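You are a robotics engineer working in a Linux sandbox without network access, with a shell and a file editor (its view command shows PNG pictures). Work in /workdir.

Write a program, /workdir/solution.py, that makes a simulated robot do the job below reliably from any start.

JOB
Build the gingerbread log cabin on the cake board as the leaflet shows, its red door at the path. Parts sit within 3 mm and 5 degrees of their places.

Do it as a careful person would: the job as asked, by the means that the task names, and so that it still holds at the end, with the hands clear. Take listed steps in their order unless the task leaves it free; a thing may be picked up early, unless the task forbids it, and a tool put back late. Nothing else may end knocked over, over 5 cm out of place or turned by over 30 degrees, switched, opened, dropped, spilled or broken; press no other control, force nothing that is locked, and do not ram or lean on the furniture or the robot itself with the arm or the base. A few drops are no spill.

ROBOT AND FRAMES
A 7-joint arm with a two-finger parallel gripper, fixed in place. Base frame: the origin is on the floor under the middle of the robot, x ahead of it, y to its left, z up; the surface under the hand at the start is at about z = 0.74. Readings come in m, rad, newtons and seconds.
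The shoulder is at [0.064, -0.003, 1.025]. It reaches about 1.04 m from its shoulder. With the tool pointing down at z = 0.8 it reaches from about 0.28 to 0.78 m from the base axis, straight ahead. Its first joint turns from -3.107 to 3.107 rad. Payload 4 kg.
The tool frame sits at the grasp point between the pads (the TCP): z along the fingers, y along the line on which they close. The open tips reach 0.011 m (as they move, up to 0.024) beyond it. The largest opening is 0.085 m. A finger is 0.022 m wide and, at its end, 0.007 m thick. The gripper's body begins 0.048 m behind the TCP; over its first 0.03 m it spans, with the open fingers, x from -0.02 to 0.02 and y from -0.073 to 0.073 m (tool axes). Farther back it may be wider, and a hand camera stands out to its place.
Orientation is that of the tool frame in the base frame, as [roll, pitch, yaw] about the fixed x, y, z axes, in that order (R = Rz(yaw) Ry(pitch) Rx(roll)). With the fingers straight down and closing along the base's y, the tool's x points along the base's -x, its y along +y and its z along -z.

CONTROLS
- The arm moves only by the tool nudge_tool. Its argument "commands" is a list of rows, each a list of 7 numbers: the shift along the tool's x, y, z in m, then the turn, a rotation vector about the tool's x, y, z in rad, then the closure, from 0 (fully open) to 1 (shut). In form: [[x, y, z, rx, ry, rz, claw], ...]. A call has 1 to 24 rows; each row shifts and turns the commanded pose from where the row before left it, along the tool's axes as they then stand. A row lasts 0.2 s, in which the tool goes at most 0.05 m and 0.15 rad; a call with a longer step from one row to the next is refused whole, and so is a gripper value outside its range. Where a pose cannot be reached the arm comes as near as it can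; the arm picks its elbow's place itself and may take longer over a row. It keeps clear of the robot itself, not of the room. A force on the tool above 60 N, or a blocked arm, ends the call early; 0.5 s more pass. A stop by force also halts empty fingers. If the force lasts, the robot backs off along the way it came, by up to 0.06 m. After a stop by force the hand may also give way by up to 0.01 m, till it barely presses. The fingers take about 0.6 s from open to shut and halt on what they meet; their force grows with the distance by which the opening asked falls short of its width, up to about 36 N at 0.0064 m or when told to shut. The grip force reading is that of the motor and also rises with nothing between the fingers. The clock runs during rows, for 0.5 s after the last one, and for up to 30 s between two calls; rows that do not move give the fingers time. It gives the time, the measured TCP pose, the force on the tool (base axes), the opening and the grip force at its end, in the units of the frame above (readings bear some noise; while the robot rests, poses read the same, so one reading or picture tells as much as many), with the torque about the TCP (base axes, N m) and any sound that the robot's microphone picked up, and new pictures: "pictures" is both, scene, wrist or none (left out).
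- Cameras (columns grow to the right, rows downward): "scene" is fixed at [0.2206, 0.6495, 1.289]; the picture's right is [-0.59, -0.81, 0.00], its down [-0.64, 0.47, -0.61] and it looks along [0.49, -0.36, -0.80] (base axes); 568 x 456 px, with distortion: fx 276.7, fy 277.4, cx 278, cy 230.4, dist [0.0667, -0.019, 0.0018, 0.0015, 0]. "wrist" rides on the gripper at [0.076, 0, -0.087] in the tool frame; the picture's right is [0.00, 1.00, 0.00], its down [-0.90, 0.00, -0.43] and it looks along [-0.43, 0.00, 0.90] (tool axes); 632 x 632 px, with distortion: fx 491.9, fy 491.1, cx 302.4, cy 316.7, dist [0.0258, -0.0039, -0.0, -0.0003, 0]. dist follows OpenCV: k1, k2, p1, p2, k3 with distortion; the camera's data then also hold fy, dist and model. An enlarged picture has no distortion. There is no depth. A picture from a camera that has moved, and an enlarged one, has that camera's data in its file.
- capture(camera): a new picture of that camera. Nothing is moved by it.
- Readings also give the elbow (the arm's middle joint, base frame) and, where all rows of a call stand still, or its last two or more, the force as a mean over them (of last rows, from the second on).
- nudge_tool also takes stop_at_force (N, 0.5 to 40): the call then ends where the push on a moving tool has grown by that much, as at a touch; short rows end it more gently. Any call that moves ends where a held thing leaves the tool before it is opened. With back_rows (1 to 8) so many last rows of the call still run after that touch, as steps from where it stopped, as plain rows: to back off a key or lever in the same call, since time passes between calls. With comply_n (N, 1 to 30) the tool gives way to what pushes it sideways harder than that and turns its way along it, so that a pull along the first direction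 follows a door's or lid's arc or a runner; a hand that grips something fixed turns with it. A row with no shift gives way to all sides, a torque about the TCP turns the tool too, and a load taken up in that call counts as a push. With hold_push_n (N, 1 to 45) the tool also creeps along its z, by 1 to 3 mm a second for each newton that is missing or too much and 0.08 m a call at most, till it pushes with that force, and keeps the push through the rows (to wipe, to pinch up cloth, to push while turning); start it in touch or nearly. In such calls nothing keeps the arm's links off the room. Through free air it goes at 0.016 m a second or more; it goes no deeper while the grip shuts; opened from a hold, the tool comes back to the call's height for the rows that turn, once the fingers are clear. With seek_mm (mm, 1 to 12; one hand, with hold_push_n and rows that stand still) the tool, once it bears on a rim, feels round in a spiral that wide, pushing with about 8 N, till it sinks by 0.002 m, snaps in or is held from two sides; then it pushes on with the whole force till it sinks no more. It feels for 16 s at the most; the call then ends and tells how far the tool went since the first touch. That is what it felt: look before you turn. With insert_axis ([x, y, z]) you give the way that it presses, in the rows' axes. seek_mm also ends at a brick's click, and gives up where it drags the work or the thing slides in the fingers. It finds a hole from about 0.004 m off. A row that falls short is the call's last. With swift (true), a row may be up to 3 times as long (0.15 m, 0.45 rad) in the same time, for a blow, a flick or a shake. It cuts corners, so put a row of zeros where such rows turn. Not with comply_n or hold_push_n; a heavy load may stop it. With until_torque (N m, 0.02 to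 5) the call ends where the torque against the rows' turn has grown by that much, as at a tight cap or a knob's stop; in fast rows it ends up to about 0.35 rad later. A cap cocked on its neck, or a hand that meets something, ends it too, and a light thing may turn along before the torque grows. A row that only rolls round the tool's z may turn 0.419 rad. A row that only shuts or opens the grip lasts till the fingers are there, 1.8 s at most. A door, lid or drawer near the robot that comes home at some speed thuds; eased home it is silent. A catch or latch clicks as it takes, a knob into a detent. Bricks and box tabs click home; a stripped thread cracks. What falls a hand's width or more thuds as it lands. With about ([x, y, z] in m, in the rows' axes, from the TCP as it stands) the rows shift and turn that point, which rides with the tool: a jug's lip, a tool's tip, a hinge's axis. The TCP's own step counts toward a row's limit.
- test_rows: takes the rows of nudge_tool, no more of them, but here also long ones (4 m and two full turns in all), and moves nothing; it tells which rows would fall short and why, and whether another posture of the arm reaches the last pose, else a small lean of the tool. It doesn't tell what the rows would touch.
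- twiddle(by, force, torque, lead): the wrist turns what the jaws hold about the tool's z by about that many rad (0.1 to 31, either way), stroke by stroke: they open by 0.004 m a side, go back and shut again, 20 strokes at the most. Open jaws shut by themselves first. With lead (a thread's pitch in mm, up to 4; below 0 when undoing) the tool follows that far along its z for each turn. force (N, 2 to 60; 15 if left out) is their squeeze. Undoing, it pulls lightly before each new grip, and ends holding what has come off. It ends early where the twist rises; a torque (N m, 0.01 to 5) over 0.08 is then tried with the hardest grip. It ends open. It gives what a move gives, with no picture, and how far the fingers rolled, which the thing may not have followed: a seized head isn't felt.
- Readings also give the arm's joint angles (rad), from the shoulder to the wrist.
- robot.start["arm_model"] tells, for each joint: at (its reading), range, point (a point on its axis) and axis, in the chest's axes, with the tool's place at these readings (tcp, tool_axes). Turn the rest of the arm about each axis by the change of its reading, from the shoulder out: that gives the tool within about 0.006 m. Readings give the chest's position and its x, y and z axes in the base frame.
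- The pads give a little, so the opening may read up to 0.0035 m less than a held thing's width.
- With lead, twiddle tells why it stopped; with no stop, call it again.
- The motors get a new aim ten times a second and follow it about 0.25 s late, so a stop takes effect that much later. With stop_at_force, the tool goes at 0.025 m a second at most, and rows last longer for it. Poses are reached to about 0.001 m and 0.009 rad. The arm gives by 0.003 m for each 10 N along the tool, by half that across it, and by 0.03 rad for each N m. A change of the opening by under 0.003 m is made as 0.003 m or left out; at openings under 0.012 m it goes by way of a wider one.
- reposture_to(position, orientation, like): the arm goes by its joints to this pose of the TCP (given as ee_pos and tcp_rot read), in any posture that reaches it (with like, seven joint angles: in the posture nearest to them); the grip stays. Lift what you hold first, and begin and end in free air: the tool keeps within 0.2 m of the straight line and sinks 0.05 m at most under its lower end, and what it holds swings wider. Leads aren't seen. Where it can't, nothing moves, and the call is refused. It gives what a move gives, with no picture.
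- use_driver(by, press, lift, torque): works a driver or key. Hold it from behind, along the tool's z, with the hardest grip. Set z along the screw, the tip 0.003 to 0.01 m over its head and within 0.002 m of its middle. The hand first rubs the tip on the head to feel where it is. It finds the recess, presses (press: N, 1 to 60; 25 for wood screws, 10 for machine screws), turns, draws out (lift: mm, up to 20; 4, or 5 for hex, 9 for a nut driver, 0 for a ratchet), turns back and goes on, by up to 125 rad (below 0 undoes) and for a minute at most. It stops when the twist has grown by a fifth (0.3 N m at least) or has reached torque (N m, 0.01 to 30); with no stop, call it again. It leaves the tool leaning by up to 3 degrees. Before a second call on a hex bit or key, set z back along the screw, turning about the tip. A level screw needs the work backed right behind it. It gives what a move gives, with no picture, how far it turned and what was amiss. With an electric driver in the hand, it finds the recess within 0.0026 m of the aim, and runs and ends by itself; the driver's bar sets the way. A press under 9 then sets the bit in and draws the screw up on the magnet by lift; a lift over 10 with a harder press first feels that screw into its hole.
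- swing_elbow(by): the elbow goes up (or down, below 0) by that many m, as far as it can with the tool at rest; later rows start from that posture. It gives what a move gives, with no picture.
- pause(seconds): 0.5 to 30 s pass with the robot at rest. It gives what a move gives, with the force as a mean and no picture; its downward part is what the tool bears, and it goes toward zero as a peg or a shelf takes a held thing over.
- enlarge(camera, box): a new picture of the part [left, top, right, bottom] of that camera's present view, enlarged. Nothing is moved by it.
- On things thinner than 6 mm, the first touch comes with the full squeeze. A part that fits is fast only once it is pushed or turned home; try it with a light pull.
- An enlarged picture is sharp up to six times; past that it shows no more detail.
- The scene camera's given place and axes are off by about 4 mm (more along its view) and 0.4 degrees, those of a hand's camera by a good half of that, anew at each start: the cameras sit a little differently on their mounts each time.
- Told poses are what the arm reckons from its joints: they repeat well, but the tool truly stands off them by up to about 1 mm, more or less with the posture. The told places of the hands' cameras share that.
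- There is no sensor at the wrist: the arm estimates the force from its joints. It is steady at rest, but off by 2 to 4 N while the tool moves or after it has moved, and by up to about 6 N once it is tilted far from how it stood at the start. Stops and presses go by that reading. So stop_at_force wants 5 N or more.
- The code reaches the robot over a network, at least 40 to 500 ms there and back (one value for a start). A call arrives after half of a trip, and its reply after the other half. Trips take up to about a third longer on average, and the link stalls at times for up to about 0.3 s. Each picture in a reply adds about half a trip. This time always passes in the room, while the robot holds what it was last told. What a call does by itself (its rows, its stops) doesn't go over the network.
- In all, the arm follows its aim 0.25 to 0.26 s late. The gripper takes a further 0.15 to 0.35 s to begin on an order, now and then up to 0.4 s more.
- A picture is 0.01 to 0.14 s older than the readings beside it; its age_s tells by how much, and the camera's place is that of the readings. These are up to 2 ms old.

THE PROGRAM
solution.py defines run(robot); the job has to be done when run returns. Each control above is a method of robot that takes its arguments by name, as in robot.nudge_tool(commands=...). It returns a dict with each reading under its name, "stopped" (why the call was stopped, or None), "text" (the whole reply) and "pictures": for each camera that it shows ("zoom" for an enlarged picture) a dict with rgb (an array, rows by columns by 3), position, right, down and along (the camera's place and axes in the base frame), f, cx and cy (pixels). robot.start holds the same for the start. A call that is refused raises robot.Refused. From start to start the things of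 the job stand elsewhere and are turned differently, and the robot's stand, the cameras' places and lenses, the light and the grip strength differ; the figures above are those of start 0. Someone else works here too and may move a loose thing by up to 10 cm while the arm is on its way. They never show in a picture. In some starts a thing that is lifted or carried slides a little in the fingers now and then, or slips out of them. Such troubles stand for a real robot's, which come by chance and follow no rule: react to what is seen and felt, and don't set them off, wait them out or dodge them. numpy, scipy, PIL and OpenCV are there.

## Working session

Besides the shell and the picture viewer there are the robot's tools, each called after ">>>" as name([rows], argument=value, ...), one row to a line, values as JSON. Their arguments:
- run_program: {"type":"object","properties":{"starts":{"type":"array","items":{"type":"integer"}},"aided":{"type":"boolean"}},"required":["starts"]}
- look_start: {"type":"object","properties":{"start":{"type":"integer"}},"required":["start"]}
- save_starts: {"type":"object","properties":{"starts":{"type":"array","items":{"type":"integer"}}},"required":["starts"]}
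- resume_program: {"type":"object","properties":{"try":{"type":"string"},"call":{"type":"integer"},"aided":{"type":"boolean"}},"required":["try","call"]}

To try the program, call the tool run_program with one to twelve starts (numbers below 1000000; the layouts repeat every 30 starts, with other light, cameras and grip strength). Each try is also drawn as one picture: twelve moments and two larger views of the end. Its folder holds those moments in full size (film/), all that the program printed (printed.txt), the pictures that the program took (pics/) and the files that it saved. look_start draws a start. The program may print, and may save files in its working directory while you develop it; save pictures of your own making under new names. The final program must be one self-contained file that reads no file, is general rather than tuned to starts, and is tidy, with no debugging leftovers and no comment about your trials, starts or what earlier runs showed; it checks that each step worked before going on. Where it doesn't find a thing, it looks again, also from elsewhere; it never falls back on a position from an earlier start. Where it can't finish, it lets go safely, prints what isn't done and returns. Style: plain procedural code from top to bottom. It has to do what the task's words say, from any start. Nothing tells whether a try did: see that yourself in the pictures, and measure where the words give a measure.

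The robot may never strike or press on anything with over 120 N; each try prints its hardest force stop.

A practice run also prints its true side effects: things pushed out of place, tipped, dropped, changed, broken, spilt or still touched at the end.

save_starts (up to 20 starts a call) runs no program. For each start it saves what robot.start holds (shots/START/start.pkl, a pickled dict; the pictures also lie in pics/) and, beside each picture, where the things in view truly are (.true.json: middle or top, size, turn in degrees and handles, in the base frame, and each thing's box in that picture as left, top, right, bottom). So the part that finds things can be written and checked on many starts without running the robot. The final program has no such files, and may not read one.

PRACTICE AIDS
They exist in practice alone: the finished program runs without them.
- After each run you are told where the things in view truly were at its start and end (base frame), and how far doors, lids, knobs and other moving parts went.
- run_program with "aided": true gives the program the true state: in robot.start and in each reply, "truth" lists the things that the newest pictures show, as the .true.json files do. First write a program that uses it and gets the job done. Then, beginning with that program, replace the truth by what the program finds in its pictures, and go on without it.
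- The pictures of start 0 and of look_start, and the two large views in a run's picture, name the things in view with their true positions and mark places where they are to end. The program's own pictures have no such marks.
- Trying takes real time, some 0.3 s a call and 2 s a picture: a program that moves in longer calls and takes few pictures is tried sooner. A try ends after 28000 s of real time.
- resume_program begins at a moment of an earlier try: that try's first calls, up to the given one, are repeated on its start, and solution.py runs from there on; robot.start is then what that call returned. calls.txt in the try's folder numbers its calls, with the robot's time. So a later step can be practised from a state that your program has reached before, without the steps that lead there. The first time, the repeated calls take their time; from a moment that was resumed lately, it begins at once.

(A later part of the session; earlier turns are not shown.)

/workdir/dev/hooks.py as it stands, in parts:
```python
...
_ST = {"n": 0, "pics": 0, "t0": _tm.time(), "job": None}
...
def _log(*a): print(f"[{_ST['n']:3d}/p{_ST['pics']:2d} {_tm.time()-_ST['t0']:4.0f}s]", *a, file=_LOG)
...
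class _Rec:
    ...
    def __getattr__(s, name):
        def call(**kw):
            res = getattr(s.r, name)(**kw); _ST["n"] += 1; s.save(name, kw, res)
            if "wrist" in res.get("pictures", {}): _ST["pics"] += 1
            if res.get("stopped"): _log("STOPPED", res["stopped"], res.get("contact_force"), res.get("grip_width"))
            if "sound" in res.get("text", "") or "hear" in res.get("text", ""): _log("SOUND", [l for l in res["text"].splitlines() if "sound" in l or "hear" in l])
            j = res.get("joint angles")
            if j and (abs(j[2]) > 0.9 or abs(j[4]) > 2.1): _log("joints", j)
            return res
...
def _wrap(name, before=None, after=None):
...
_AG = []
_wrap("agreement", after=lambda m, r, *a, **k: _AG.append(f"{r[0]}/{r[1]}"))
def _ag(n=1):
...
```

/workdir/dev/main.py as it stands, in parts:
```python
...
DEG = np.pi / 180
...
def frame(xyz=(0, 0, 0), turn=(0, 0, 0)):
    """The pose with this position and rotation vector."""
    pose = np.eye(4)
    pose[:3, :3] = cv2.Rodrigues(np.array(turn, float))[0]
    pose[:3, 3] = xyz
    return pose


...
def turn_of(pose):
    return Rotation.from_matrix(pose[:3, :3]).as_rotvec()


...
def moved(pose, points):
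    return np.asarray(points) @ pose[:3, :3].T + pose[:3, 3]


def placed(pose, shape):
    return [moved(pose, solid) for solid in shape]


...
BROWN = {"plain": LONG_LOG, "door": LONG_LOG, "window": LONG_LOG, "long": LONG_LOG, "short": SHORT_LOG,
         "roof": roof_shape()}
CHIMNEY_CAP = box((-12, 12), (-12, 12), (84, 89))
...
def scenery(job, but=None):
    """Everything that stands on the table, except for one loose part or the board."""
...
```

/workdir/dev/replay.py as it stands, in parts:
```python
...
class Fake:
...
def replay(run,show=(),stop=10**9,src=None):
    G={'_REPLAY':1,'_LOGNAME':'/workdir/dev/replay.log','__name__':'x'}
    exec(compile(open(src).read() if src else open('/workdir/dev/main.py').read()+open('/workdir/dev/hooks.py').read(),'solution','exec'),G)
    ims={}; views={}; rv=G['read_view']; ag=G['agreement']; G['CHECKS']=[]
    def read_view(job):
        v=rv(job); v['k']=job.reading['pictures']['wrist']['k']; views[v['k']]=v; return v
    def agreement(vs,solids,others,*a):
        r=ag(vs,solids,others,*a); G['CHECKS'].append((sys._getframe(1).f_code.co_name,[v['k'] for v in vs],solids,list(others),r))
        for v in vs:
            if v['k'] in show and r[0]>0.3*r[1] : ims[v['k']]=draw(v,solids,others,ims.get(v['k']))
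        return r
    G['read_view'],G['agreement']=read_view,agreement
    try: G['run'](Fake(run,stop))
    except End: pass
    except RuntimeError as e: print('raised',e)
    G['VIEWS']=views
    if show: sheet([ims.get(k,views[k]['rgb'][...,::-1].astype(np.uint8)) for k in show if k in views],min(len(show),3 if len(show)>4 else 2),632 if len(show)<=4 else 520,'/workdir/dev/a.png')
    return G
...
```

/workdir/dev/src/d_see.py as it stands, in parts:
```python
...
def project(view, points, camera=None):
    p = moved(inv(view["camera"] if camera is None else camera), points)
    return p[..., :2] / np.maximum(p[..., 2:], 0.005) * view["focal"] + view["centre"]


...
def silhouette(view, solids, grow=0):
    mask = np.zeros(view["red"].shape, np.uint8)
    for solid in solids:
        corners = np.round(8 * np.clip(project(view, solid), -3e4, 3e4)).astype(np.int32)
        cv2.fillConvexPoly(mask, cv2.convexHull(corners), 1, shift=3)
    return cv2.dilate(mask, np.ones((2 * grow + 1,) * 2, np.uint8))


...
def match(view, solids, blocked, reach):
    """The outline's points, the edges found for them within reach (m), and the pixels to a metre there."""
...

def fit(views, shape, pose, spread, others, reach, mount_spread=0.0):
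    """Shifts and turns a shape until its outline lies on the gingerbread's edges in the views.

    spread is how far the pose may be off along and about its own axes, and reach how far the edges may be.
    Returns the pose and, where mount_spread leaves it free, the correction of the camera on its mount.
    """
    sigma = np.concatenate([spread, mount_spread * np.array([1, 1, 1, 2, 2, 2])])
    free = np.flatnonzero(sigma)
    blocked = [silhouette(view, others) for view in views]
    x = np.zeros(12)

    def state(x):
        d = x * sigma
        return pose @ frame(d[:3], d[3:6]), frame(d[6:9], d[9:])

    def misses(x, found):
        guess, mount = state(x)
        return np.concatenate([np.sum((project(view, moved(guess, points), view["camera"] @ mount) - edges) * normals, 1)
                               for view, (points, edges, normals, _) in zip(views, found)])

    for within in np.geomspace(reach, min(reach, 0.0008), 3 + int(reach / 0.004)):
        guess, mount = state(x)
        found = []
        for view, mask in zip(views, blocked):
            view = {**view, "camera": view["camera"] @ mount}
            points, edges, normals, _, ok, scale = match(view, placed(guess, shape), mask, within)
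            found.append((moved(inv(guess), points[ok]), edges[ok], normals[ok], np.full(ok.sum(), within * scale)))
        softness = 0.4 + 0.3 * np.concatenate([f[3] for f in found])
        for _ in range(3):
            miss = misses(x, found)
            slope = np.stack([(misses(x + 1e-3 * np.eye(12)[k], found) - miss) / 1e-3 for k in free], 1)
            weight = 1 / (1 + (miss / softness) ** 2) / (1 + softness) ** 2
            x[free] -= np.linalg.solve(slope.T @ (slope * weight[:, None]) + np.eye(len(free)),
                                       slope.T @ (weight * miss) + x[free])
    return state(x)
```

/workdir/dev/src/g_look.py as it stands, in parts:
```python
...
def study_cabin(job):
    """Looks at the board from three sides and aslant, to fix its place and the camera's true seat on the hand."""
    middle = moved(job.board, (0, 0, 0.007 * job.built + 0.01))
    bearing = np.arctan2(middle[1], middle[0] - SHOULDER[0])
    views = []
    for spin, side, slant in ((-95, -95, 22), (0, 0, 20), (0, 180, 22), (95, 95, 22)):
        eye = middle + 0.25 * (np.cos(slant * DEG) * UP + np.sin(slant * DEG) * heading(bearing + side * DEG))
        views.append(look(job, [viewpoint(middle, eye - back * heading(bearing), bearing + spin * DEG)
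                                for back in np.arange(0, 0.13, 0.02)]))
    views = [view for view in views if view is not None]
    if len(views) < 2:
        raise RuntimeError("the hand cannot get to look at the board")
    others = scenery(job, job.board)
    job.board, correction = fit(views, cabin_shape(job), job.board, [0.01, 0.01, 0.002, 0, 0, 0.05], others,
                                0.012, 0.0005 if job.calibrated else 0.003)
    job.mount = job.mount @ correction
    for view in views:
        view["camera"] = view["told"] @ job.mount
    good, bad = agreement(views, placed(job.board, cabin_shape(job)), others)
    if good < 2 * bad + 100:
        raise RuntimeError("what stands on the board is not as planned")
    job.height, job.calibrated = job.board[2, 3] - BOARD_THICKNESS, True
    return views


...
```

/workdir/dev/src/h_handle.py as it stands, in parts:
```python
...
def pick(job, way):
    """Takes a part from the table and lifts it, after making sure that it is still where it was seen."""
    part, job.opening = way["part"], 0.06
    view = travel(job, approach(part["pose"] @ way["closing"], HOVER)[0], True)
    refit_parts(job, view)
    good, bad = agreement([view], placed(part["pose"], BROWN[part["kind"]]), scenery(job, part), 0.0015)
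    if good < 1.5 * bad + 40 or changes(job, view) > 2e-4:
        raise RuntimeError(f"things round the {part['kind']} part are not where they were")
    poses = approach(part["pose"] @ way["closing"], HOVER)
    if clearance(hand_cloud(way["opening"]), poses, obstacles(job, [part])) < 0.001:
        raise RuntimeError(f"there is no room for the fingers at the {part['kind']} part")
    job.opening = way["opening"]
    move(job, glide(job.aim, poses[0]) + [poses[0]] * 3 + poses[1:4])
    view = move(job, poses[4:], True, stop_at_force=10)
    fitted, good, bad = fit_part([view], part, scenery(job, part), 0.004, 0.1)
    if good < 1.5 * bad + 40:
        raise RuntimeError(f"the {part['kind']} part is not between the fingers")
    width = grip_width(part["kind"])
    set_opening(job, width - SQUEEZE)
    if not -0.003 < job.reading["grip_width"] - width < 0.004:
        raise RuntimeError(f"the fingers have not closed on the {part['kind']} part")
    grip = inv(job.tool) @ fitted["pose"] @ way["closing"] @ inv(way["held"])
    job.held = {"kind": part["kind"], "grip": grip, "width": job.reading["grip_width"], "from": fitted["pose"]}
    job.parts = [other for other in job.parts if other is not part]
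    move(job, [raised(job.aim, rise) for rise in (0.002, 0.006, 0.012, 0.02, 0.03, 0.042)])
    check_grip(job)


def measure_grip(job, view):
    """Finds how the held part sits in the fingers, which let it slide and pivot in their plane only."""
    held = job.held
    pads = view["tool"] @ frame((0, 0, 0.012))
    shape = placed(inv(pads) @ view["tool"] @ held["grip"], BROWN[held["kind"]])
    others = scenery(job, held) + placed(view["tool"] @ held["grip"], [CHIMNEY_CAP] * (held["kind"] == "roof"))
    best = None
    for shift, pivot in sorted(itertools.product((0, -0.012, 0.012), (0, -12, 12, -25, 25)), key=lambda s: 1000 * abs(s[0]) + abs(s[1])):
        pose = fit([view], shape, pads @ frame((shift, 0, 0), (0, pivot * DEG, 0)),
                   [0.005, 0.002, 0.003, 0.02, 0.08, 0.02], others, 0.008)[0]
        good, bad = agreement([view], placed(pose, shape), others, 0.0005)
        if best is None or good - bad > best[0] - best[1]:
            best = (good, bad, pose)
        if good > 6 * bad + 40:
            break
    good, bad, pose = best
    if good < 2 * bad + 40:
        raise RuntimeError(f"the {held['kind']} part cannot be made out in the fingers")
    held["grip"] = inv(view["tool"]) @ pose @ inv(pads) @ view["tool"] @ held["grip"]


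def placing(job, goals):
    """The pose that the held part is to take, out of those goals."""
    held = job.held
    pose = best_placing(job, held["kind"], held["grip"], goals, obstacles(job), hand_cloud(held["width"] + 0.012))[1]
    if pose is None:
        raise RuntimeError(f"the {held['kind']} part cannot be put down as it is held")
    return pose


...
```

```bash
cd /workdir; python3 - <<'E'
p='dev/src/d_see.py'; s=open(p).read()
old=s[s.index("def fit("):]
new='''def fit(views, shape, pose, spread, others, reach, mount_spread=0.0):
    """Shifts and turns a shape until its outline lies on the gingerbread's edges in the views.

    spread is how far the pose may be off along and about its own axes, and reach how far the edges may be.
    Bright surroundings eat into an outline, so it may also be thinner all round.
    Returns the pose and, where mount_spread leaves it free, the correction of the camera on its mount.
    """
    sigma = np.concatenate([spread, mount_spread * np.array([1, 1, 1, 2, 2, 2]), [0.0001]])
    free = np.flatnonzero(sigma)
    blocked = [silhouette(view, others) for view in views]
    x = np.zeros(13)

    def state(x):
        d = x * sigma
        return pose @ frame(d[:3], d[3:6]), frame(d[6:9], d[9:12]), d[12] + 0.0002

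    def misses(x, found):
        guess, mount, thinner = state(x)
        return np.concatenate([
            np.sum((project(view, moved(guess, points), view["camera"] @ mount) - edges) * normals, 1) - thinner * scale
            for view, (points, edges, normals, scale) in zip(views, found)])

    for within in np.geomspace(reach, min(reach, 0.0008), 3 + int(reach / 0.004)):
        guess, mount, _ = state(x)
        found = []
        for view, mask in zip(views, blocked):
            view = {**view, "camera": view["camera"] @ mount}
            points, edges, normals, _, ok, scale = match(view, placed(guess, shape), mask, within)
            found.append((moved(inv(guess), points[ok]), edges[ok], normals[ok], np.full(ok.sum(), scale)))
        softness = 0.4 + 0.3 * within * np.concatenate([f[3] for f in found])
        for _ in range(3):
            miss = misses(x, found)
            slope = np.stack([(misses(x + 1e-3 * np.eye(13)[k], found) - miss) / 1e-3 for k in free], 1)
            weight = 1 / (1 + (miss / softness) ** 2) / (1 + softness) ** 2
            x[free] -= np.linalg.solve(slope.T @ (slope * weight[:, None]) + np.eye(len(free)),
                                       slope.T @ (weight * miss) + x[free])
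    return state(x)


'''
s=s.replace(old,new); open(p,'w').write(s)
p='dev/src/g_look.py'; s=open(p).read()
s=s.replace("job.board, correction = fit(","job.board, correction, _ = fit("); open(p,'w').write(s)
p='dev/src/h_handle.py'; s=open(p).read()
s=s.replace('''    grip = inv(job.tool) @ fitted["pose"] @ way["closing"] @ inv(way["held"])
''','''    off = inv(job.tool) @ fitted["pose"] @ way["closing"]
    grip = frame(off[:3, 3] * (1, 0, 1), turn_of(off) * (0, 1, 0)) @ inv(way["held"])
''')
old=s[s.index("def measure_grip"):s.index("def placing")]
new='''def measure_grip(job, view):
    """Finds how the held part sits in the fingers: as it was taken, unless the view shows that it has slid."""
    held = job.held
    pads = view["tool"] @ frame((0, 0, 0.012))
    shape = placed(inv(pads) @ view["tool"] @ held["grip"], BROWN[held["kind"]])
    others = scenery(job, held) + placed(view["tool"] @ held["grip"], [CHIMNEY_CAP] * (held["kind"] == "roof"))
    pose = fit([view], shape, pads, [0.0005, 0.002, 0, 0, 0, 0.005], others, 0.002)[0]
    good, bad = agreement([view], placed(pose, shape), others, 0.0004)
    for shift, pivot in itertools.product((0, -0.012, 0.012), (0, -12, 12, -25, 25)):
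        if good > 12 * bad + 40:
            break
        slid = fit([view], shape, pads @ frame((shift, 0, 0), (0, pivot * DEG, 0)),
                   [0.005, 0.002, 0.003, 0, 0.08, 0.005], others, 0.008)[0]
        more, fewer = agreement([view], placed(slid, shape), others, 0.0004)
        if more - fewer > good - bad + 10:
            pose, good, bad = slid, more, fewer
    if good < 2 * bad + 40:
        raise RuntimeError(f"the {held['kind']} part cannot be made out in the fingers")
    held["grip"] = inv(view["tool"]) @ pose @ inv(pads) @ view["tool"] @ held["grip"]


'''
s=s.replace(old,new); open(p,'w').write(s)
p='dev/hooks.py'; s=open(p).read()
s=s.replace('''_wrap("agreement", after=lambda m, r, *a, **k: _AG.append(f"{r[0]}/{r[1]}"))''','''_wrap("fit", after=lambda m, r, *a, **k: _ST.update(thin=r[2]))
_wrap("agreement", after=lambda m, r, *a, **k: _AG.append(f"{r[0]}/{r[1]}(t{_ST.get('thin',0)*1000:.2f})"))''')
s=s.replace('''_log("STOPPED", res["stopped"],''','''_log("STOPPED", res["stopped"].split(";")[0].replace("the force on the tool changed by as much as was asked", "force"),''')
open(p,'w').write(s)
E
python3 dev/replay.py runs/008_start0; cut -c1-220 dev/replay.log | head -20
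```

```text
raised a move ended early: the arm fell short
[  8/p 6    2s] study 3 views board [572.1 313.4 751.8]mm [  0.    0.  -54.5]deg mount [ 0.5  1.  -2.4]mm [-0.1 -0.  -0. ]deg 1378/4(t0.11)
[ 10/p 8    6s] survey built 0 roof [742.9 169.5] 37; plain [640.   78.9] 119; window [456.6 502.1] 161; door [381.5 453.3] 139; window [323.4 428.6] 135; short [828.   49.6] 64; short [347.9 587.5] 168
[ 10/p 8    6s] == next 0 plain final cost 0.9 pitch 10 skew [ 0. -0.  0.] open 29
[ 11/p 9    6s]   changes 0 mm2 453/1(t0.01)
[ 15/p10    6s]   picked: moved [ 0.3 -0.7  0. ] off plan [-0.5  0.  -0.5]mm [ 0. -0.  0.]deg width 0.0128 0.0128 force 13.6 [-0.3, -1.1, -2.4] 405/53(t0.02)
[ 17/p11    6s]   in hand [-1.2 -1.  -0.2]mm [-0.   0.   0.1]deg 151/6(t0.25)
[ 17/p11    6s]   cabin [ 0.1 -0.1 -0.2]mm [-0.  0. -0.]deg 317/0(t0.06)
[ 18/p11    6s] RAISED in move : a move ended early: the arm fell short
[ 18/p11    6s] Traceback (most recent call last):
  File "solution", line 1144, in run
  File "solution", line 1081, in run
  File "solution", line 1117, in g
  File "solution", line 1066, in build_on
  File "solution", line 1117, in g
  File "solution", line 1030, in seat
  File "solution", line 1117, in g
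  File "solution", line 628, in move
RuntimeError: a move ended early: the arm fell short
```

```bash
cd /workdir && ls dev dev/src runs && cat dev/mk.sh && cat dev/src/a_head.py dev/src/b_shapes.py dev/src/c_arm.py
```

```text
dev:
a.png
b.png
collect.py
core0.py
hooks.py
lay.py
lib0.py
m_scene.png
m_wrist.png
main.py
mk.sh
mont.py
mount0.npy
off.py
replay.log
replay.py
roof0.npy
src
t1.py
t2.py
t3.py
t4.py
t5.py
t6.py
t7.py
t8.py
t9.py
util.py

dev/src:
a_head.py
b_shapes.py
c_arm.py
d_see.py
e_survey.py
f_route.py
g_look.py
h_handle.py
i_run.py

runs:
002_start1
003_start0
004_start0
005_start0
006_start0
007_start0
007_start1
007_start2
007_start3
007_start4
007_start5
007_start6
007_start7
007_start8
007_start9
008_start0
cd /workdir; cat dev/src/*.py > dev/main.py; cat dev/main.py dev/hooks.py > solution.py; python3 -m pyflakes dev/main.py 2>/dev/null; python3 -c "import ast;ast.parse(open('/workdir/solution.py').read())"
"""Builds the gingerbread log cabin on the cake board, by the wrist camera and by touch.

Poses are 4 x 4 matrices in the base frame. A shape is a list of convex solids, each an array of corners.
"""
import itertools
import types

import cv2
import numpy as np
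from numpy.linalg import inv, norm
from scipy.spatial import ConvexHull
from scipy.spatial.transform import Rotation

MM = 0.001
DEG = np.pi / 180
UP = np.array([0.0, 0.0, 1.0])


# ---------------------------------------------------------------- geometry

def frame(xyz=(0, 0, 0), turn=(0, 0, 0)):
    """The pose with this position and rotation vector."""
    pose = np.eye(4)
    pose[:3, :3] = cv2.Rodrigues(np.array(turn, float))[0]
    pose[:3, 3] = xyz
    return pose


def level(x, y, z, yaw):
    return frame((x, y, z), (0, 0, yaw))


def turn_of(pose):
    return Rotation.from_matrix(pose[:3, :3]).as_rotvec()


def yaw_of(pose):
    return np.arctan2(pose[1, 0], pose[0, 0])


def wrapped(angle):
    return (angle + np.pi) % (2 * np.pi) - np.pi


def heading(angle):
    return np.array([np.cos(angle), np.sin(angle), 0.0])


def moved(pose, points):
    return np.asarray(points) @ pose[:3, :3].T + pose[:3, 3]


def placed(pose, shape):
    return [moved(pose, solid) for solid in shape]


def box(xs, ys, zs):
    """Corners of a box whose limits are given in mm."""
    return MM * np.array(list(itertools.product(xs, ys, zs)), float)


def prism(xs, section):
    """Corners of a (y, z) section drawn out along x, all given in mm."""
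    return MM * np.array([(x, y, z) for x in xs for y, z in section], float)


def rod(x, y, radius, zs):
    """Corners of an upright round rod given in mm."""
    return MM * np.array([(x + radius * np.cos(a), y + radius * np.sin(a), z)
                          for a in np.arange(8) * np.pi / 4 for z in zs])


# ---------------------------------------------------------------- the things and the hand

def timber(x0, x1, z0, z1, cut0=0.0, cut1=0.0):
    """A length of log with bevelled edges, its corners cut at either end; all in mm."""
    bevel, corners = 0.5, []
    for x, cut, inward in ((x0, cut0, 1), (x1, cut1, -1)):
        for (z, up), side in itertools.product(((z0, 1), (z1, -1)), (-1, 1)):
            for y, dz in ((6.5 - bevel, 0), (6.5, bevel)):
                corners += [(x + inward * cut, side * y, z + up * dz), (x + inward * dz, side * y, z + up * max(cut, dz))]
    return MM * np.unique(corners, axis=0)


def notched_log(half, low=-14):
    """A log along x, notched above and below near both ends."""
    inner, outer = half - 29.3, half - 14.7
    return [timber(-inner, inner, low, 14, 1.5, 1.5), timber(outer, half, low, 14, 1.5, 2),
            timber(-half, -outer, low, 14, 2, 1.5), timber(1 - half, half - 1, max(low, -7), 7)]


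def roof_shape():
    """Two slabs, two gables and the chimney, from the middle of the underside, with x along the ridge."""
    slabs = [prism((-72, 72), [(0, 60), (63 * s, 20), (60.3 * s, 16), (0, 54)]) for s in (-1, 1)]
    gables = [prism((x - 6.5, x + 6.5), [(-58, 1), (58, 1), (58, 17), (0, 54), (-58, 17)]) for x in (-50, 50)]
    return slabs + gables + [box((-11, 11), (-11, 11), (53, 84))]


LONG_LOG, SHORT_LOG = notched_log(72), notched_log(58)
BROWN = {"plain": LONG_LOG, "door": LONG_LOG, "window": LONG_LOG, "long": LONG_LOG, "short": SHORT_LOG,
         "roof": roof_shape()}
CHIMNEY_CAP = box((-12, 12), (-12, 12), (84, 89))
BULK = {kind: [box((-72, 72), (-6.5, 6.5), (-14, 14))] for kind in ("plain", "door", "window", "long")}
BULK["short"] = [box((-58, 58), (-6.5, 6.5), (-14, 14))]
BULK["roof"] = [prism((-72, 72), [(-63, 16), (-63, 21), (0, 61), (63, 21), (63, 16)]),
                box((-57, 57), (-58, 58), (0, 17)), box((-12, 12), (-12, 12), (53, 89))]

# The board's frame is on its icing, with the path toward -y.
BOARD_THICKNESS = 0.012
BOARD = box((-110, 110), (-85, 85), (-12, 0))
SILLS = [solid for x in (-0.05, 0.05) for solid in placed(level(x, 0, 0, np.pi / 2), notched_log(58, 0))]
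SWEETS = MM * np.array([(0, -52, 2), (0, -63, 2), (0, -74, 2)])
TREE = np.vstack([rod(89, -64, 13, (0, 12)), rod(89, -64, 2, (36,))])
PLAN = [("plain", level(0, 0.036, 0.014, 0)), ("door", level(0, -0.036, 0.014, 0)),
        ("short", level(-0.05, 0, 0.028, np.pi / 2)), ("short", level(0.05, 0, 0.028, np.pi / 2)),
        ("window", level(0, 0.036, 0.042, 0)), ("window", level(0, -0.036, 0.042, 0)),
        ("roof", level(0, 0, 0.042, 0))]

# The leaflet's frame is at the middle of its lower front edge, with y toward its back.
LEAFLET = prism((-210, 210), [(0, 0), (115, 0), (80, 296), (60, 296)])


def fingertip(opening):
    """How far the fingertips reach beyond the TCP."""
    return np.sqrt(0.057 ** 2 - (opening / 2 - 0.0055) ** 2) - 0.033


def fingers(opening):
    """The two fingers and their linkages in the tool frame."""
    y, z = opening / 2 / MM, fingertip(opening) / MM
    finger = [(y, z), (y + 7.5, z), (y + 15, z - 20), (y + 15, z - 40), (y, z - 40)]
    linkage = [(y, z - 39), (y + 32, z - 42), (73, -70), (73, -100), (0, -100), (0, -70)]
    return [prism(xs, [(side * a, b) for a, b in section])
            for xs, section in (((-11, 11), finger), ((-20, 20), linkage)) for side in (-1, 1)]


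WRIST = [box((-20, 20), (-40, 40), (-48, -78)), rod(0, 0, 46, (-78, -170)),
         rod(0, 0, 50, (-170, -260)), rod(0, 0, 50, (-260, -350)),
         box((58, 102), (-17, 17), (-118, -76)), box((35, 88), (-48, 48), (-178, -132)),
         box((-57, -30), (-18, 18), (-137, -83))]


# ---------------------------------------------------------------- the arm

SHOULDER = np.array([0.06, 0.0, 1.025])
UPPER_ARM, FOREARM, WRIST_TO_TCP = 0.4208, 0.3144, 0.3095
FULL_STRETCH = 0.727
FULL_OPENING = 0.0853
DOWNWARD = np.diag([1.0, -1.0, -1.0, 1.0])


def posture(pose):
    """Joint angles of the elbow-up posture for a tool pose, and the distance from shoulder to wrist."""
    wrist = pose[:3, 3] - WRIST_TO_TCP * pose[:3, 2] - SHOULDER
    stretch = norm(wrist)
    d = np.clip(stretch, 0.2, UPPER_ARM + FOREARM - 1e-4)
    base = np.arctan2(wrist[1], wrist[0])
    elbow = np.pi - np.arccos((UPPER_ARM ** 2 + FOREARM ** 2 - d ** 2) / (2 * UPPER_ARM * FOREARM))
    shoulder = np.arccos(wrist[2] / stretch) - np.arccos((UPPER_ARM ** 2 + d ** 2 - FOREARM ** 2) / (2 * UPPER_ARM * d))
    m = (inv(frame(turn=(0, 0, base)) @ frame(turn=(0, shoulder + elbow, 0))) @ pose)[:3, :3]
    hand = [-np.arctan2(m[1, 2], m[0, 2]), np.arccos(np.clip(m[2, 2], -1, 1)), np.arctan2(m[2, 1], m[2, 0])]
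    return np.array([base, shoulder, 0, elbow, *hand]), stretch


def strain(pose):
    """How near a pose takes the arm to its limits: 0 when at ease, over 1 when out of reach."""
    joints, stretch = posture(pose)
    return max(0, (stretch - FULL_STRETCH + 0.04) / 0.04, (0.40 - stretch) / 0.1, (abs(joints[4]) - 1.4) / 0.6,
               (0.55 - joints[5]) / 0.3, (joints[5] - 1.75) / 0.23, (abs(joints[6]) - 2.1) / 0.7)


def drawn_in(pose, by=0.0):
    """The pose shifted toward the robot by so much, or by as much more as brings it within reach."""
    wrist = pose[:3, 3] - WRIST_TO_TCP * pose[:3, 2] - SHOULDER
    radius = norm(wrist[:2])
    limit = np.sqrt(max((FULL_STRETCH - 0.002) ** 2 - wrist[2] ** 2, 0.01))
    return frame(-max(by, radius - limit) * np.array([*wrist[:2], 0]) / radius) @ pose


def glide(start, goal, step=0.03):
    """One pose per row from start to goal. The hand spins the way round that its last joint allows."""
    ends = []
    for pose in (start, goal):
        q = Rotation.from_matrix((pose @ DOWNWARD)[:3, :3]).as_quat()
        bearing = posture(pose)[0][0]
        spin = bearing + wrapped(2 * np.arctan2(q[2], q[3]) - bearing)
        ends.append(np.array([*pose[:3, 3], spin, *turn_of(frame(turn=(0, 0, -spin)) @ pose @ DOWNWARD)]))
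    change = ends[1] - ends[0]
    count = int(np.ceil(max(norm(change[:3]) / step, (abs(change[3]) + norm(change[4:])) / 0.13, 1e-6)))
    return [level(*p[:4]) @ frame(turn=p[4:]) @ DOWNWARD for p in np.linspace(*ends, count + 1)[1:]]


def tool_pose(reading):
    return frame(reading["ee_pos"], Rotation.from_euler("xyz", reading["tcp_rot"]).as_rotvec())


def follow(job, poses, picture=False, **options):
    """Runs the tool through the poses, one per row. Returns why it stopped early, or None."""
    poses = list(poses) + [poses[-1]] * (2 if picture else 0)
    claw = float(np.clip(1 - job.opening / FULL_OPENING, 0, 1))
    for first in range(0, len(poses), 24):
        batch = poses[first:first + 24]
        steps = [inv(a) @ b for a, b in zip([job.aim] + batch, batch)]
        rows = [[float(v) for v in (*s[:3, 3], *turn_of(s), claw)] for s in steps]
        wanted = "wrist" if picture and first + 24 >= len(poses) else "none"
        job.reading = job.robot.nudge_tool(commands=rows, pictures=wanted, **options)
        job.tool = tool_pose(job.reading)
        miss = inv(batch[-1]) @ job.tool
        if job.reading["stopped"] or norm(miss[:3, 3]) > 0.008 or norm(turn_of(miss)) > 0.05:
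            job.aim = job.tool
            return job.reading["stopped"] or "the arm fell short"
        # The commanded pose cannot be read back: it is tracked, and drawn gently toward the measured one.
        job.aim = batch[-1] @ frame(0.3 * miss[:3, 3], 0.3 * turn_of(miss))
    return None


def reposture(job, goal):
    """Goes to a pose in free air by the joints, ending elbow-up with the wrist unwound."""
    job.reading = job.robot.reposture_to(position=goal[:3, 3].tolist(), like=posture(goal)[0].tolist(),
                                         orientation=Rotation.from_matrix(goal[:3, :3]).as_euler("xyz").tolist())
    job.aim = job.tool = tool_pose(job.reading)


CAMERA = frame((0.076, 0, -0.087), (0, -25.4 * DEG, 0)) @ frame(turn=(0, 0, np.pi / 2))


def viewpoint(target, eye, spin):
    """The tool pose that has the camera at eye, the target clear above the fingers, and this heading."""
    ray = (target - eye) / norm(target - eye)
    axis = np.cross(-UP, ray)
    lean = frame(turn=axis * np.arccos(np.clip(-ray[2], -1, 1)) / max(norm(axis), 1e-9))
    pose = lean @ frame(turn=(0, 0, spin)) @ frame(turn=(0, -21 * DEG, 0)) @ DOWNWARD
    pose[:3, 3] = eye - pose[:3, :3] @ CAMERA[:3, 3]
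    return pose
```

```bash
cd /workdir && cat dev/src/d_see.py dev/src/e_survey.py
```

```text
# ---------------------------------------------------------------- reading pictures

BROWN_LEVEL, GREEN_LEVEL = 0.25, 0.07


def project(view, points, camera=None):
    p = moved(inv(view["camera"] if camera is None else camera), points)
    return p[..., :2] / np.maximum(p[..., 2:], 0.005) * view["focal"] + view["centre"]


def sample(image, pixels, outside=0):
    """Values of an image at a 2-D array of pixel positions."""
    method = cv2.INTER_NEAREST if image.dtype == np.uint8 else cv2.INTER_LINEAR
    return cv2.remap(image, pixels.astype(np.float32), None, method, borderValue=outside)


def silhouette(view, solids, grow=0):
    mask = np.zeros(view["red"].shape, np.uint8)
    for solid in solids:
        corners = np.round(8 * np.clip(project(view, solid), -3e4, 3e4)).astype(np.int32)
        cv2.fillConvexPoly(mask, cv2.convexHull(corners), 1, shift=3)
    return cv2.dilate(mask, np.ones((2 * grow + 1,) * 2, np.uint8))


def read_view(job):
    """The newest wrist picture without its distortion, with its colour measures and its camera."""
    picture = job.reading["pictures"]["wrist"]
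    focal = np.array([picture["f"], picture.get("fy", picture["f"])])
    lens = np.array([[focal[0], 0, picture["cx"]], [0, focal[1], picture["cy"]], [0, 0, 1]])
    rgb = cv2.undistort(np.ascontiguousarray(picture["rgb"]), lens, np.array(picture.get("dist", [0] * 5), float))
    rgb = rgb.astype(np.float32)
    r, g, b = np.log(cv2.GaussianBlur(rgb, (0, 0), 0.8) + 3).transpose(2, 0, 1)
    axes = Rotation.from_matrix(np.column_stack([picture["right"], picture["down"], picture["along"]]))
    told = frame(picture["position"], axes.as_rotvec())
    view = {"rgb": rgb, "red": r - g, "green": g - (r + b) / 2, "focal": focal, "centre": lens[:2, 2],
            "told": told, "camera": told @ job.mount, "tool": job.tool}
    hidden = silhouette(view, placed(job.tool, fingers(job.reading["grip_width"])), 7 if job.calibrated else 22)
    hidden[:8] = hidden[-8:] = hidden[:, :8] = hidden[:, -8:] = 1
    view["hidden"] = hidden
    return view


def outline(view, solids, blocked):
    """Points along the visible outline of some solids, with their pixels and outward directions."""
    points, normals = [], []
    for solid in solids:
        pixels = project(view, solid)
        ring = cv2.convexHull(pixels.astype(np.float32), returnPoints=False)[:, 0]
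        sides = pixels[np.roll(ring, -1)] - pixels[ring]
        lengths = norm(sides, axis=1) + 1e-9
        ends = np.cumsum(lengths)
        run = np.arange(0, ends[-1], max(3, ends[-1] / 400))
        k = np.searchsorted(ends, run)
        share = ((ends[k] - run) / lengths[k])[:, None]
        points.append(share * solid[ring[k]] + (1 - share) * solid[np.roll(ring, -1)[k]])
        normals.append(sides[k, ::-1] * (1, -1) / lengths[k, None])
    points, normals = np.vstack(points), np.vstack(normals)
    pixels = project(view, points)
    line = pixels[:, None] + normals[:, None] * np.array([-4, 0, 2, 4, 6])[:, None]
    covered = sample(blocked | silhouette(view, solids), line[:, 2:], 1).any(1) | sample(view["hidden"], line, 1).any(1)
    return points[~covered], pixels[~covered], normals[~covered]


def find_edges(view, pixels, normals, reach, icing):
    """How far along each normal the gingerbread ends, and whether it does. icing is a piped line's width in pixels."""
    runs = np.lib.stride_tricks.sliding_window_view
    steps = np.arange(-reach - 2 - icing, reach + 2 * icing + 1)
    line = pixels[:, None] + normals[:, None] * steps[:, None]
    brown, blue = sample(view["red"], line) > BROWN_LEVEL, sample(view["rgb"], line)[..., 2]
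    piped = runs(brown[:, :-icing - 1], icing, 1).any(2)
    piped &= blue[:, icing:-icing] > 1.4 * blue[:, 2 * icing:]
    window = runs(brown[:, icing:-icing] | piped, 2 + icing, 1)
    ends = window[..., :2].all(2) & ~window[..., 2:].any(2)
    at = steps[icing:icing + ends.shape[1]] + 1.5
    offset, found = at[np.argmin(np.abs(at) + 1000 * ~ends, axis=1)], ends.any(1)
    fine = np.arange(-3, 3.1, 0.5)
    for _ in range(2):
        colour = sample(view["rgb"], pixels[:, None] + normals[:, None] * (offset[:, None] + fine)[..., None])
        colour -= colour[:, -2:].mean(1, keepdims=True)
        inside = colour[:, :2].mean(1)
        share = np.einsum("ntc,nc->nt", colour, inside) / (np.sum(inside ** 2, 1)[:, None] + 1)
        offset = offset + np.clip(0.5 * np.clip(share, 0, 1)[:, 2:-2].sum(1) - 2.25, -1.5, 1.5)
    return offset, found


def match(view, solids, blocked, reach):
    """The outline's points, the edges found for them within reach (m), and the pixels to a metre there."""
    points, pixels, normals = outline(view, solids, blocked)
    if len(points) == 0:
        return points, pixels, normals, np.zeros(0), np.zeros(0, bool), 1.0
    scale = view["focal"][0] / np.median(norm(points - view["camera"][:3, 3], axis=1))
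    offset, found = find_edges(view, pixels, normals, int(reach * scale) + 2, int(np.clip(0.004 * scale + 1.5, 4, 24)))
    return points, pixels + normals * offset[:, None], normals, offset, found, scale


def agreement(views, solids, others, tolerance=0.0008):
    """How many points of the solids' outline lie on an edge in the views, and how many do not."""
    good = bad = 0
    for view in views:
        _, _, _, offset, found, scale = match(view, solids, silhouette(view, others), tolerance)
        hits = np.sum(found & (np.abs(offset) < 0.8 + tolerance * scale))
        good, bad = good + hits, bad + len(found) - hits
    return good, bad


def fit(views, shape, pose, spread, others, reach, mount_spread=0.0):
    """Shifts and turns a shape until its outline lies on the gingerbread's edges in the views.

    spread is how far the pose may be off along and about its own axes, and reach how far the edges may be.
    Bright surroundings eat into an outline, so it may also be thinner all round.
    Returns the pose and, where mount_spread leaves it free, the correction of the camera on its mount.
    """
    sigma = np.concatenate([spread, mount_spread * np.array([1, 1, 1, 2, 2, 2]), [0.0001]])
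    free = np.flatnonzero(sigma)
    blocked = [silhouette(view, others) for view in views]
    x = np.zeros(13)

    def state(x):
        d = x * sigma
        return pose @ frame(d[:3], d[3:6]), frame(d[6:9], d[9:12]), d[12] + 0.0002

    def misses(x, found):
        guess, mount, thinner = state(x)
        return np.concatenate([
            np.sum((project(view, moved(guess, points), view["camera"] @ mount) - edges) * normals, 1) - thinner * scale
            for view, (points, edges, normals, scale) in zip(views, found)])

    for within in np.geomspace(reach, min(reach, 0.0008), 3 + int(reach / 0.004)):
        guess, mount, _ = state(x)
        found = []
        for view, mask in zip(views, blocked):
            view = {**view, "camera": view["camera"] @ mount}
            points, edges, normals, _, ok, scale = match(view, placed(guess, shape), mask, within)
            found.append((moved(inv(guess), points[ok]), edges[ok], normals[ok], np.full(ok.sum(), scale)))
        softness = 0.4 + 0.3 * within * np.concatenate([f[3] for f in found])
        for _ in range(3):
            miss = misses(x, found)
            slope = np.stack([(misses(x + 1e-3 * np.eye(13)[k], found) - miss) / 1e-3 for k in free], 1)
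            weight = 1 / (1 + (miss / softness) ** 2) / (1 + softness) ** 2
            x[free] -= np.linalg.solve(slope.T @ (slope * weight[:, None]) + np.eye(len(free)),
                                       slope.T @ (weight * miss) + x[free])
    return state(x)


# ---------------------------------------------------------------- charting the table

CELL = 0.003
CHART_ORIGIN = np.array([-0.2, -0.6])
CHART = CHART_ORIGIN + CELL * np.stack(np.meshgrid(np.arange(512), np.arange(540)), -1)
ON_TABLE = np.array([0.02, 0.02, 0, 0, 0, 0.2])


def cells(points):
    return (np.asarray(points)[..., :2] - CHART_ORIGIN) / CELL


def footprint(solid, grow=0.0):
    """The cells of the chart that lie under a solid, or within so much of it."""
    mask = np.zeros(CHART.shape[:2], np.uint8)
    cv2.fillConvexPoly(mask, cv2.convexHull(np.round(cells(solid)).astype(np.int32)), 1)
    size = 2 * int(round(grow / CELL)) + 1
    return cv2.dilate(mask, cv2.getStructuringElement(cv2.MORPH_ELLIPSE, (size, size))) > 0


def layers(views, height, blockers=()):
    """For each view and cell at this height: whether it is seen, and whether it is green or brown."""
    points = np.dstack([CHART, np.full(CHART.shape[:2], height)])
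    seen, green, brown = [], [], []
    for view in views:
        pixels = project(view, points)
        seen.append(sample(view["hidden"] | silhouette(view, blockers, 4), pixels, 1) == 0)
        red = sample(view["red"], pixels)
        green.append(seen[-1] & (sample(cv2.blur(view["green"], (3, 3)), pixels) > GREEN_LEVEL) & (red < 0.08))
        brown.append(seen[-1] & (red > BROWN_LEVEL))
    return np.array(seen), np.array(green), np.array(brown)


def brown_chart(job, views, height, blockers):
    """Gingerbread on the table at this height, each cell from the view most nearly above it; 0.5 is unseen."""
    seen, _, brown = layers(views, height, blockers)
    distance = np.array([norm(CHART - view["camera"][:2, 3], axis=2) for view in views]) + 10 * ~seen
    chart = np.take_along_axis(brown, distance.argmin(0)[None], 0)[0].astype(np.float32)
    chart[~seen.any(0)] = 0.5
    return chart * footprint(job.table, 0.003) * ~footprint(moved(job.leaflet, LEAFLET))


def best_place(chart, patches, yaws):
    """Where a pattern of weighted rectangles (x0, x1, y0, y1 in mm, weight) scores best: score, x, y, yaw."""
    size = int(max(np.hypot(max(map(abs, p[:2])), max(map(abs, p[2:4]))) for p in patches) * MM / CELL) + 1
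    grid = np.stack(np.meshgrid(*[np.arange(-size, size + 1) * CELL / MM] * 2), -1)
    best = (-np.inf, 0, 0, 0)
    for yaw in yaws:
        x, y = grid @ heading(yaw)[:2], grid @ heading(yaw + np.pi / 2)[:2]
        masks = [((x >= x0) & (x < x1) & (y >= y0) & (y < y1), weight) for x0, x1, y0, y1, weight in patches]
        kernel = sum(weight * mask / mask.sum() for mask, weight in masks).astype(np.float32)
        _, score, _, at = cv2.minMaxLoc(cv2.filter2D(chart.astype(np.float32), -1, kernel))
        best = max(best, (score, *CHART[at[1], at[0]], yaw))
    return best


def find_table(job, views):
    """Corners of the green table top as far as the views show it, or None."""
    bare = layers(views, job.height)[1].any(0).astype(np.uint8)
    count, labels, stats, _ = cv2.connectedComponentsWithStats(cv2.morphologyEx(bare, cv2.MORPH_OPEN, np.ones((5, 5))))
    areas = stats[1:, cv2.CC_STAT_AREA] * CELL ** 2
    if count < 2 or areas.max() < 0.03:
        return None
    top = np.isin(labels, 1 + np.flatnonzero(areas > 0.15 * areas.max()))
    corners = cv2.boxPoints(cv2.minAreaRect(CHART[top].astype(np.float32)))
    return np.column_stack([corners, np.full(4, job.height)])


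def table_frame(job):
    """A frame at the middle of the table top, x along it and y toward its back, and its half sizes."""
    sides = sorted([job.table[1] - job.table[0], job.table[2] - job.table[1]], key=norm)
    middle = job.table.mean(0)
    back = sides[0] * np.sign(sides[0] @ (middle - SHOULDER))
    return level(*middle, np.arctan2(back[1], back[0]) - np.pi / 2), norm(sides[1]) / 2, norm(sides[0]) / 2


def find_leaflet(job, covered):
    """The leaflet's pose: its foot covers a strip of the table, with bare table before and beside it."""
    pattern = [(-206, 206, 3, 30, 0.5), (-206, 206, 30, 100, 0.5), (-210, 210, -12, 0, -0.5),
               (-228, -212, 0, 80, -0.25), (212, 228, 0, 80, -0.25)]
    score, x, y, yaw = best_place(covered, pattern, yaw_of(table_frame(job)[0]) + np.arange(-30, 31) * DEG)
    return level(x, y, job.height, yaw) if score > 0.65 else None


def find_board(job, views, covered):
    """The board's pose: its oblong on the table, turned so that the sweets and the tree are where they belong."""
    pattern = [(-108, 108, -83, 83, 1), (-125, -113, -85, 85, -0.15), (113, 125, -85, 85, -0.15),
               (-110, 110, -100, -88, -0.15), (-110, 110, 88, 100, -0.15)]
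    chart = covered & ~footprint(moved(job.leaflet, LEAFLET), 0.006)
    score, x, y, yaw = best_place(chart, pattern, np.arange(0, 180, 3) * DEG)
    options = []
    for pose in (level(x, y, job.height + BOARD_THICKNESS, yaw + turn) for turn in (0, np.pi)):
        marks = 0
        for view in views:
            visible = 1 - view["hidden"]
            marks += np.sum(silhouette(view, [moved(pose, SWEETS)], 8) & visible & (view["red"] > 0.75))
            marks += np.sum(silhouette(view, [moved(pose, TREE)], 3) & visible & (view["red"] < -0.35))
        options.append((marks, pose))
    (fewer, _), (more, pose) = sorted(options, key=lambda option: option[0])
    return pose if score > 0.7 and more > 3 * fewer + 50 else None


def solids_of(part):
    return placed(part["pose"], BROWN[part["kind"]] + [CHIMNEY_CAP] * (part["kind"] == "roof"))


def cabin_shape(job):
    """The gingerbread on the board, in the board's frame."""
    return SILLS + [solid for kind, slot in PLAN[:job.built] for solid in placed(slot, BROWN[kind])]


def scenery(job, but=None):
    """Everything that stands on the table, except for one loose part or the board."""
    solids = [moved(job.leaflet, LEAFLET), moved(job.board, TREE), moved(job.board, SWEETS)]
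    if but is not job.board:
        solids += placed(job.board, cabin_shape(job))
    if job.held is not None and but is not job.held:
        solids += solids_of({"kind": job.held["kind"], "pose": job.tool @ job.held["grip"]})
    return solids + [solid for part in job.parts if part is not but for solid in solids_of(part)]


def fit_part(views, part, others, reach, looseness=1.0):
    """The part fitted as it rests on the table, with the number of outline points that agree and that do not."""
    stance = level(*part["pose"][:3, 3], 0)
    shape = placed(inv(stance) @ part["pose"], BROWN[part["kind"]])
    pose = fit(views, shape, stance, looseness * ON_TABLE, others, reach)[0]
    good, bad = agreement(views, placed(pose, shape), others, 0.0015)
    return {**part, "pose": pose @ inv(stance) @ part["pose"]}, good, bad


def best_fit(views, guesses, others):
    """The guess whose outline fits the views best, or None if none fits."""
    fits = [fit_part(views, {"kind": kind, "pose": pose}, others, 0.012) for kind, pose in guesses]
    part, good, bad = max(fits, key=lambda f: f[1] - f[2])
    return part if good > max(40, 1.2 * bad) else None


def find_parts(job, views):
    """Lists the loose parts on the table: first the roof, then the logs, upright or on their sides."""
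    job.parts = []
    board = footprint(moved(job.board, box((-75, 75), (-62, 62), (0,))))
    chart = brown_chart(job, views, job.height + 0.03, scenery(job)) * ~board
    score, x, y, yaw = best_place(cv2.morphologyEx(chart, cv2.MORPH_CLOSE, np.ones((3, 3))),
                                  [(-70, 70, -62, 62, 1)], np.arange(0, 180, 6) * DEG)
    if score > 0.7:
        roof = best_fit(views, [("roof", level(x, y, job.height, yaw + turn)) for turn in (0, np.pi / 2)], scenery(job))
        job.parts += [roof] if roof else []
    chart = brown_chart(job, views, job.height + 0.012, scenery(job)) * ~board
    pattern = [(-55, 55, -4, 4, 0.7), (-72, 72, -7, 7, 0.4), (-55, 55, -22, 22, -0.1)]
    for _ in range(12):
        score, x, y, yaw = best_place(chart, pattern, np.arange(0, 180, 5) * DEG)
        if score < 0.65:
            break
        run = np.arange(-0.09, 0.091, 0.002)
        along = sample(chart, cells(np.array([x, y, 0]) + run[:, None] * heading(yaw))[None])[0] > 0.4
        pieces = np.cumsum(~along)
        middle = np.array([x, y, 0]) + run[pieces == pieces[len(run) // 2]].mean() * heading(yaw)
        stances = [level(*middle[:2], job.height + 0.014, yaw),
                   level(*middle[:2], job.height + 0.0065, yaw) @ frame(turn=(np.pi / 2, 0, 0))]
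        log = best_fit(views, list(itertools.product(("long", "short"), stances)), scenery(job))
        job.parts += [log] if log else []
        spent = np.vstack(solids_of(log)) if log else moved(stances[0], box((-55, 55), (-4, 4), (0,)))
        chart = chart * ~footprint(spent, 0.006)
```

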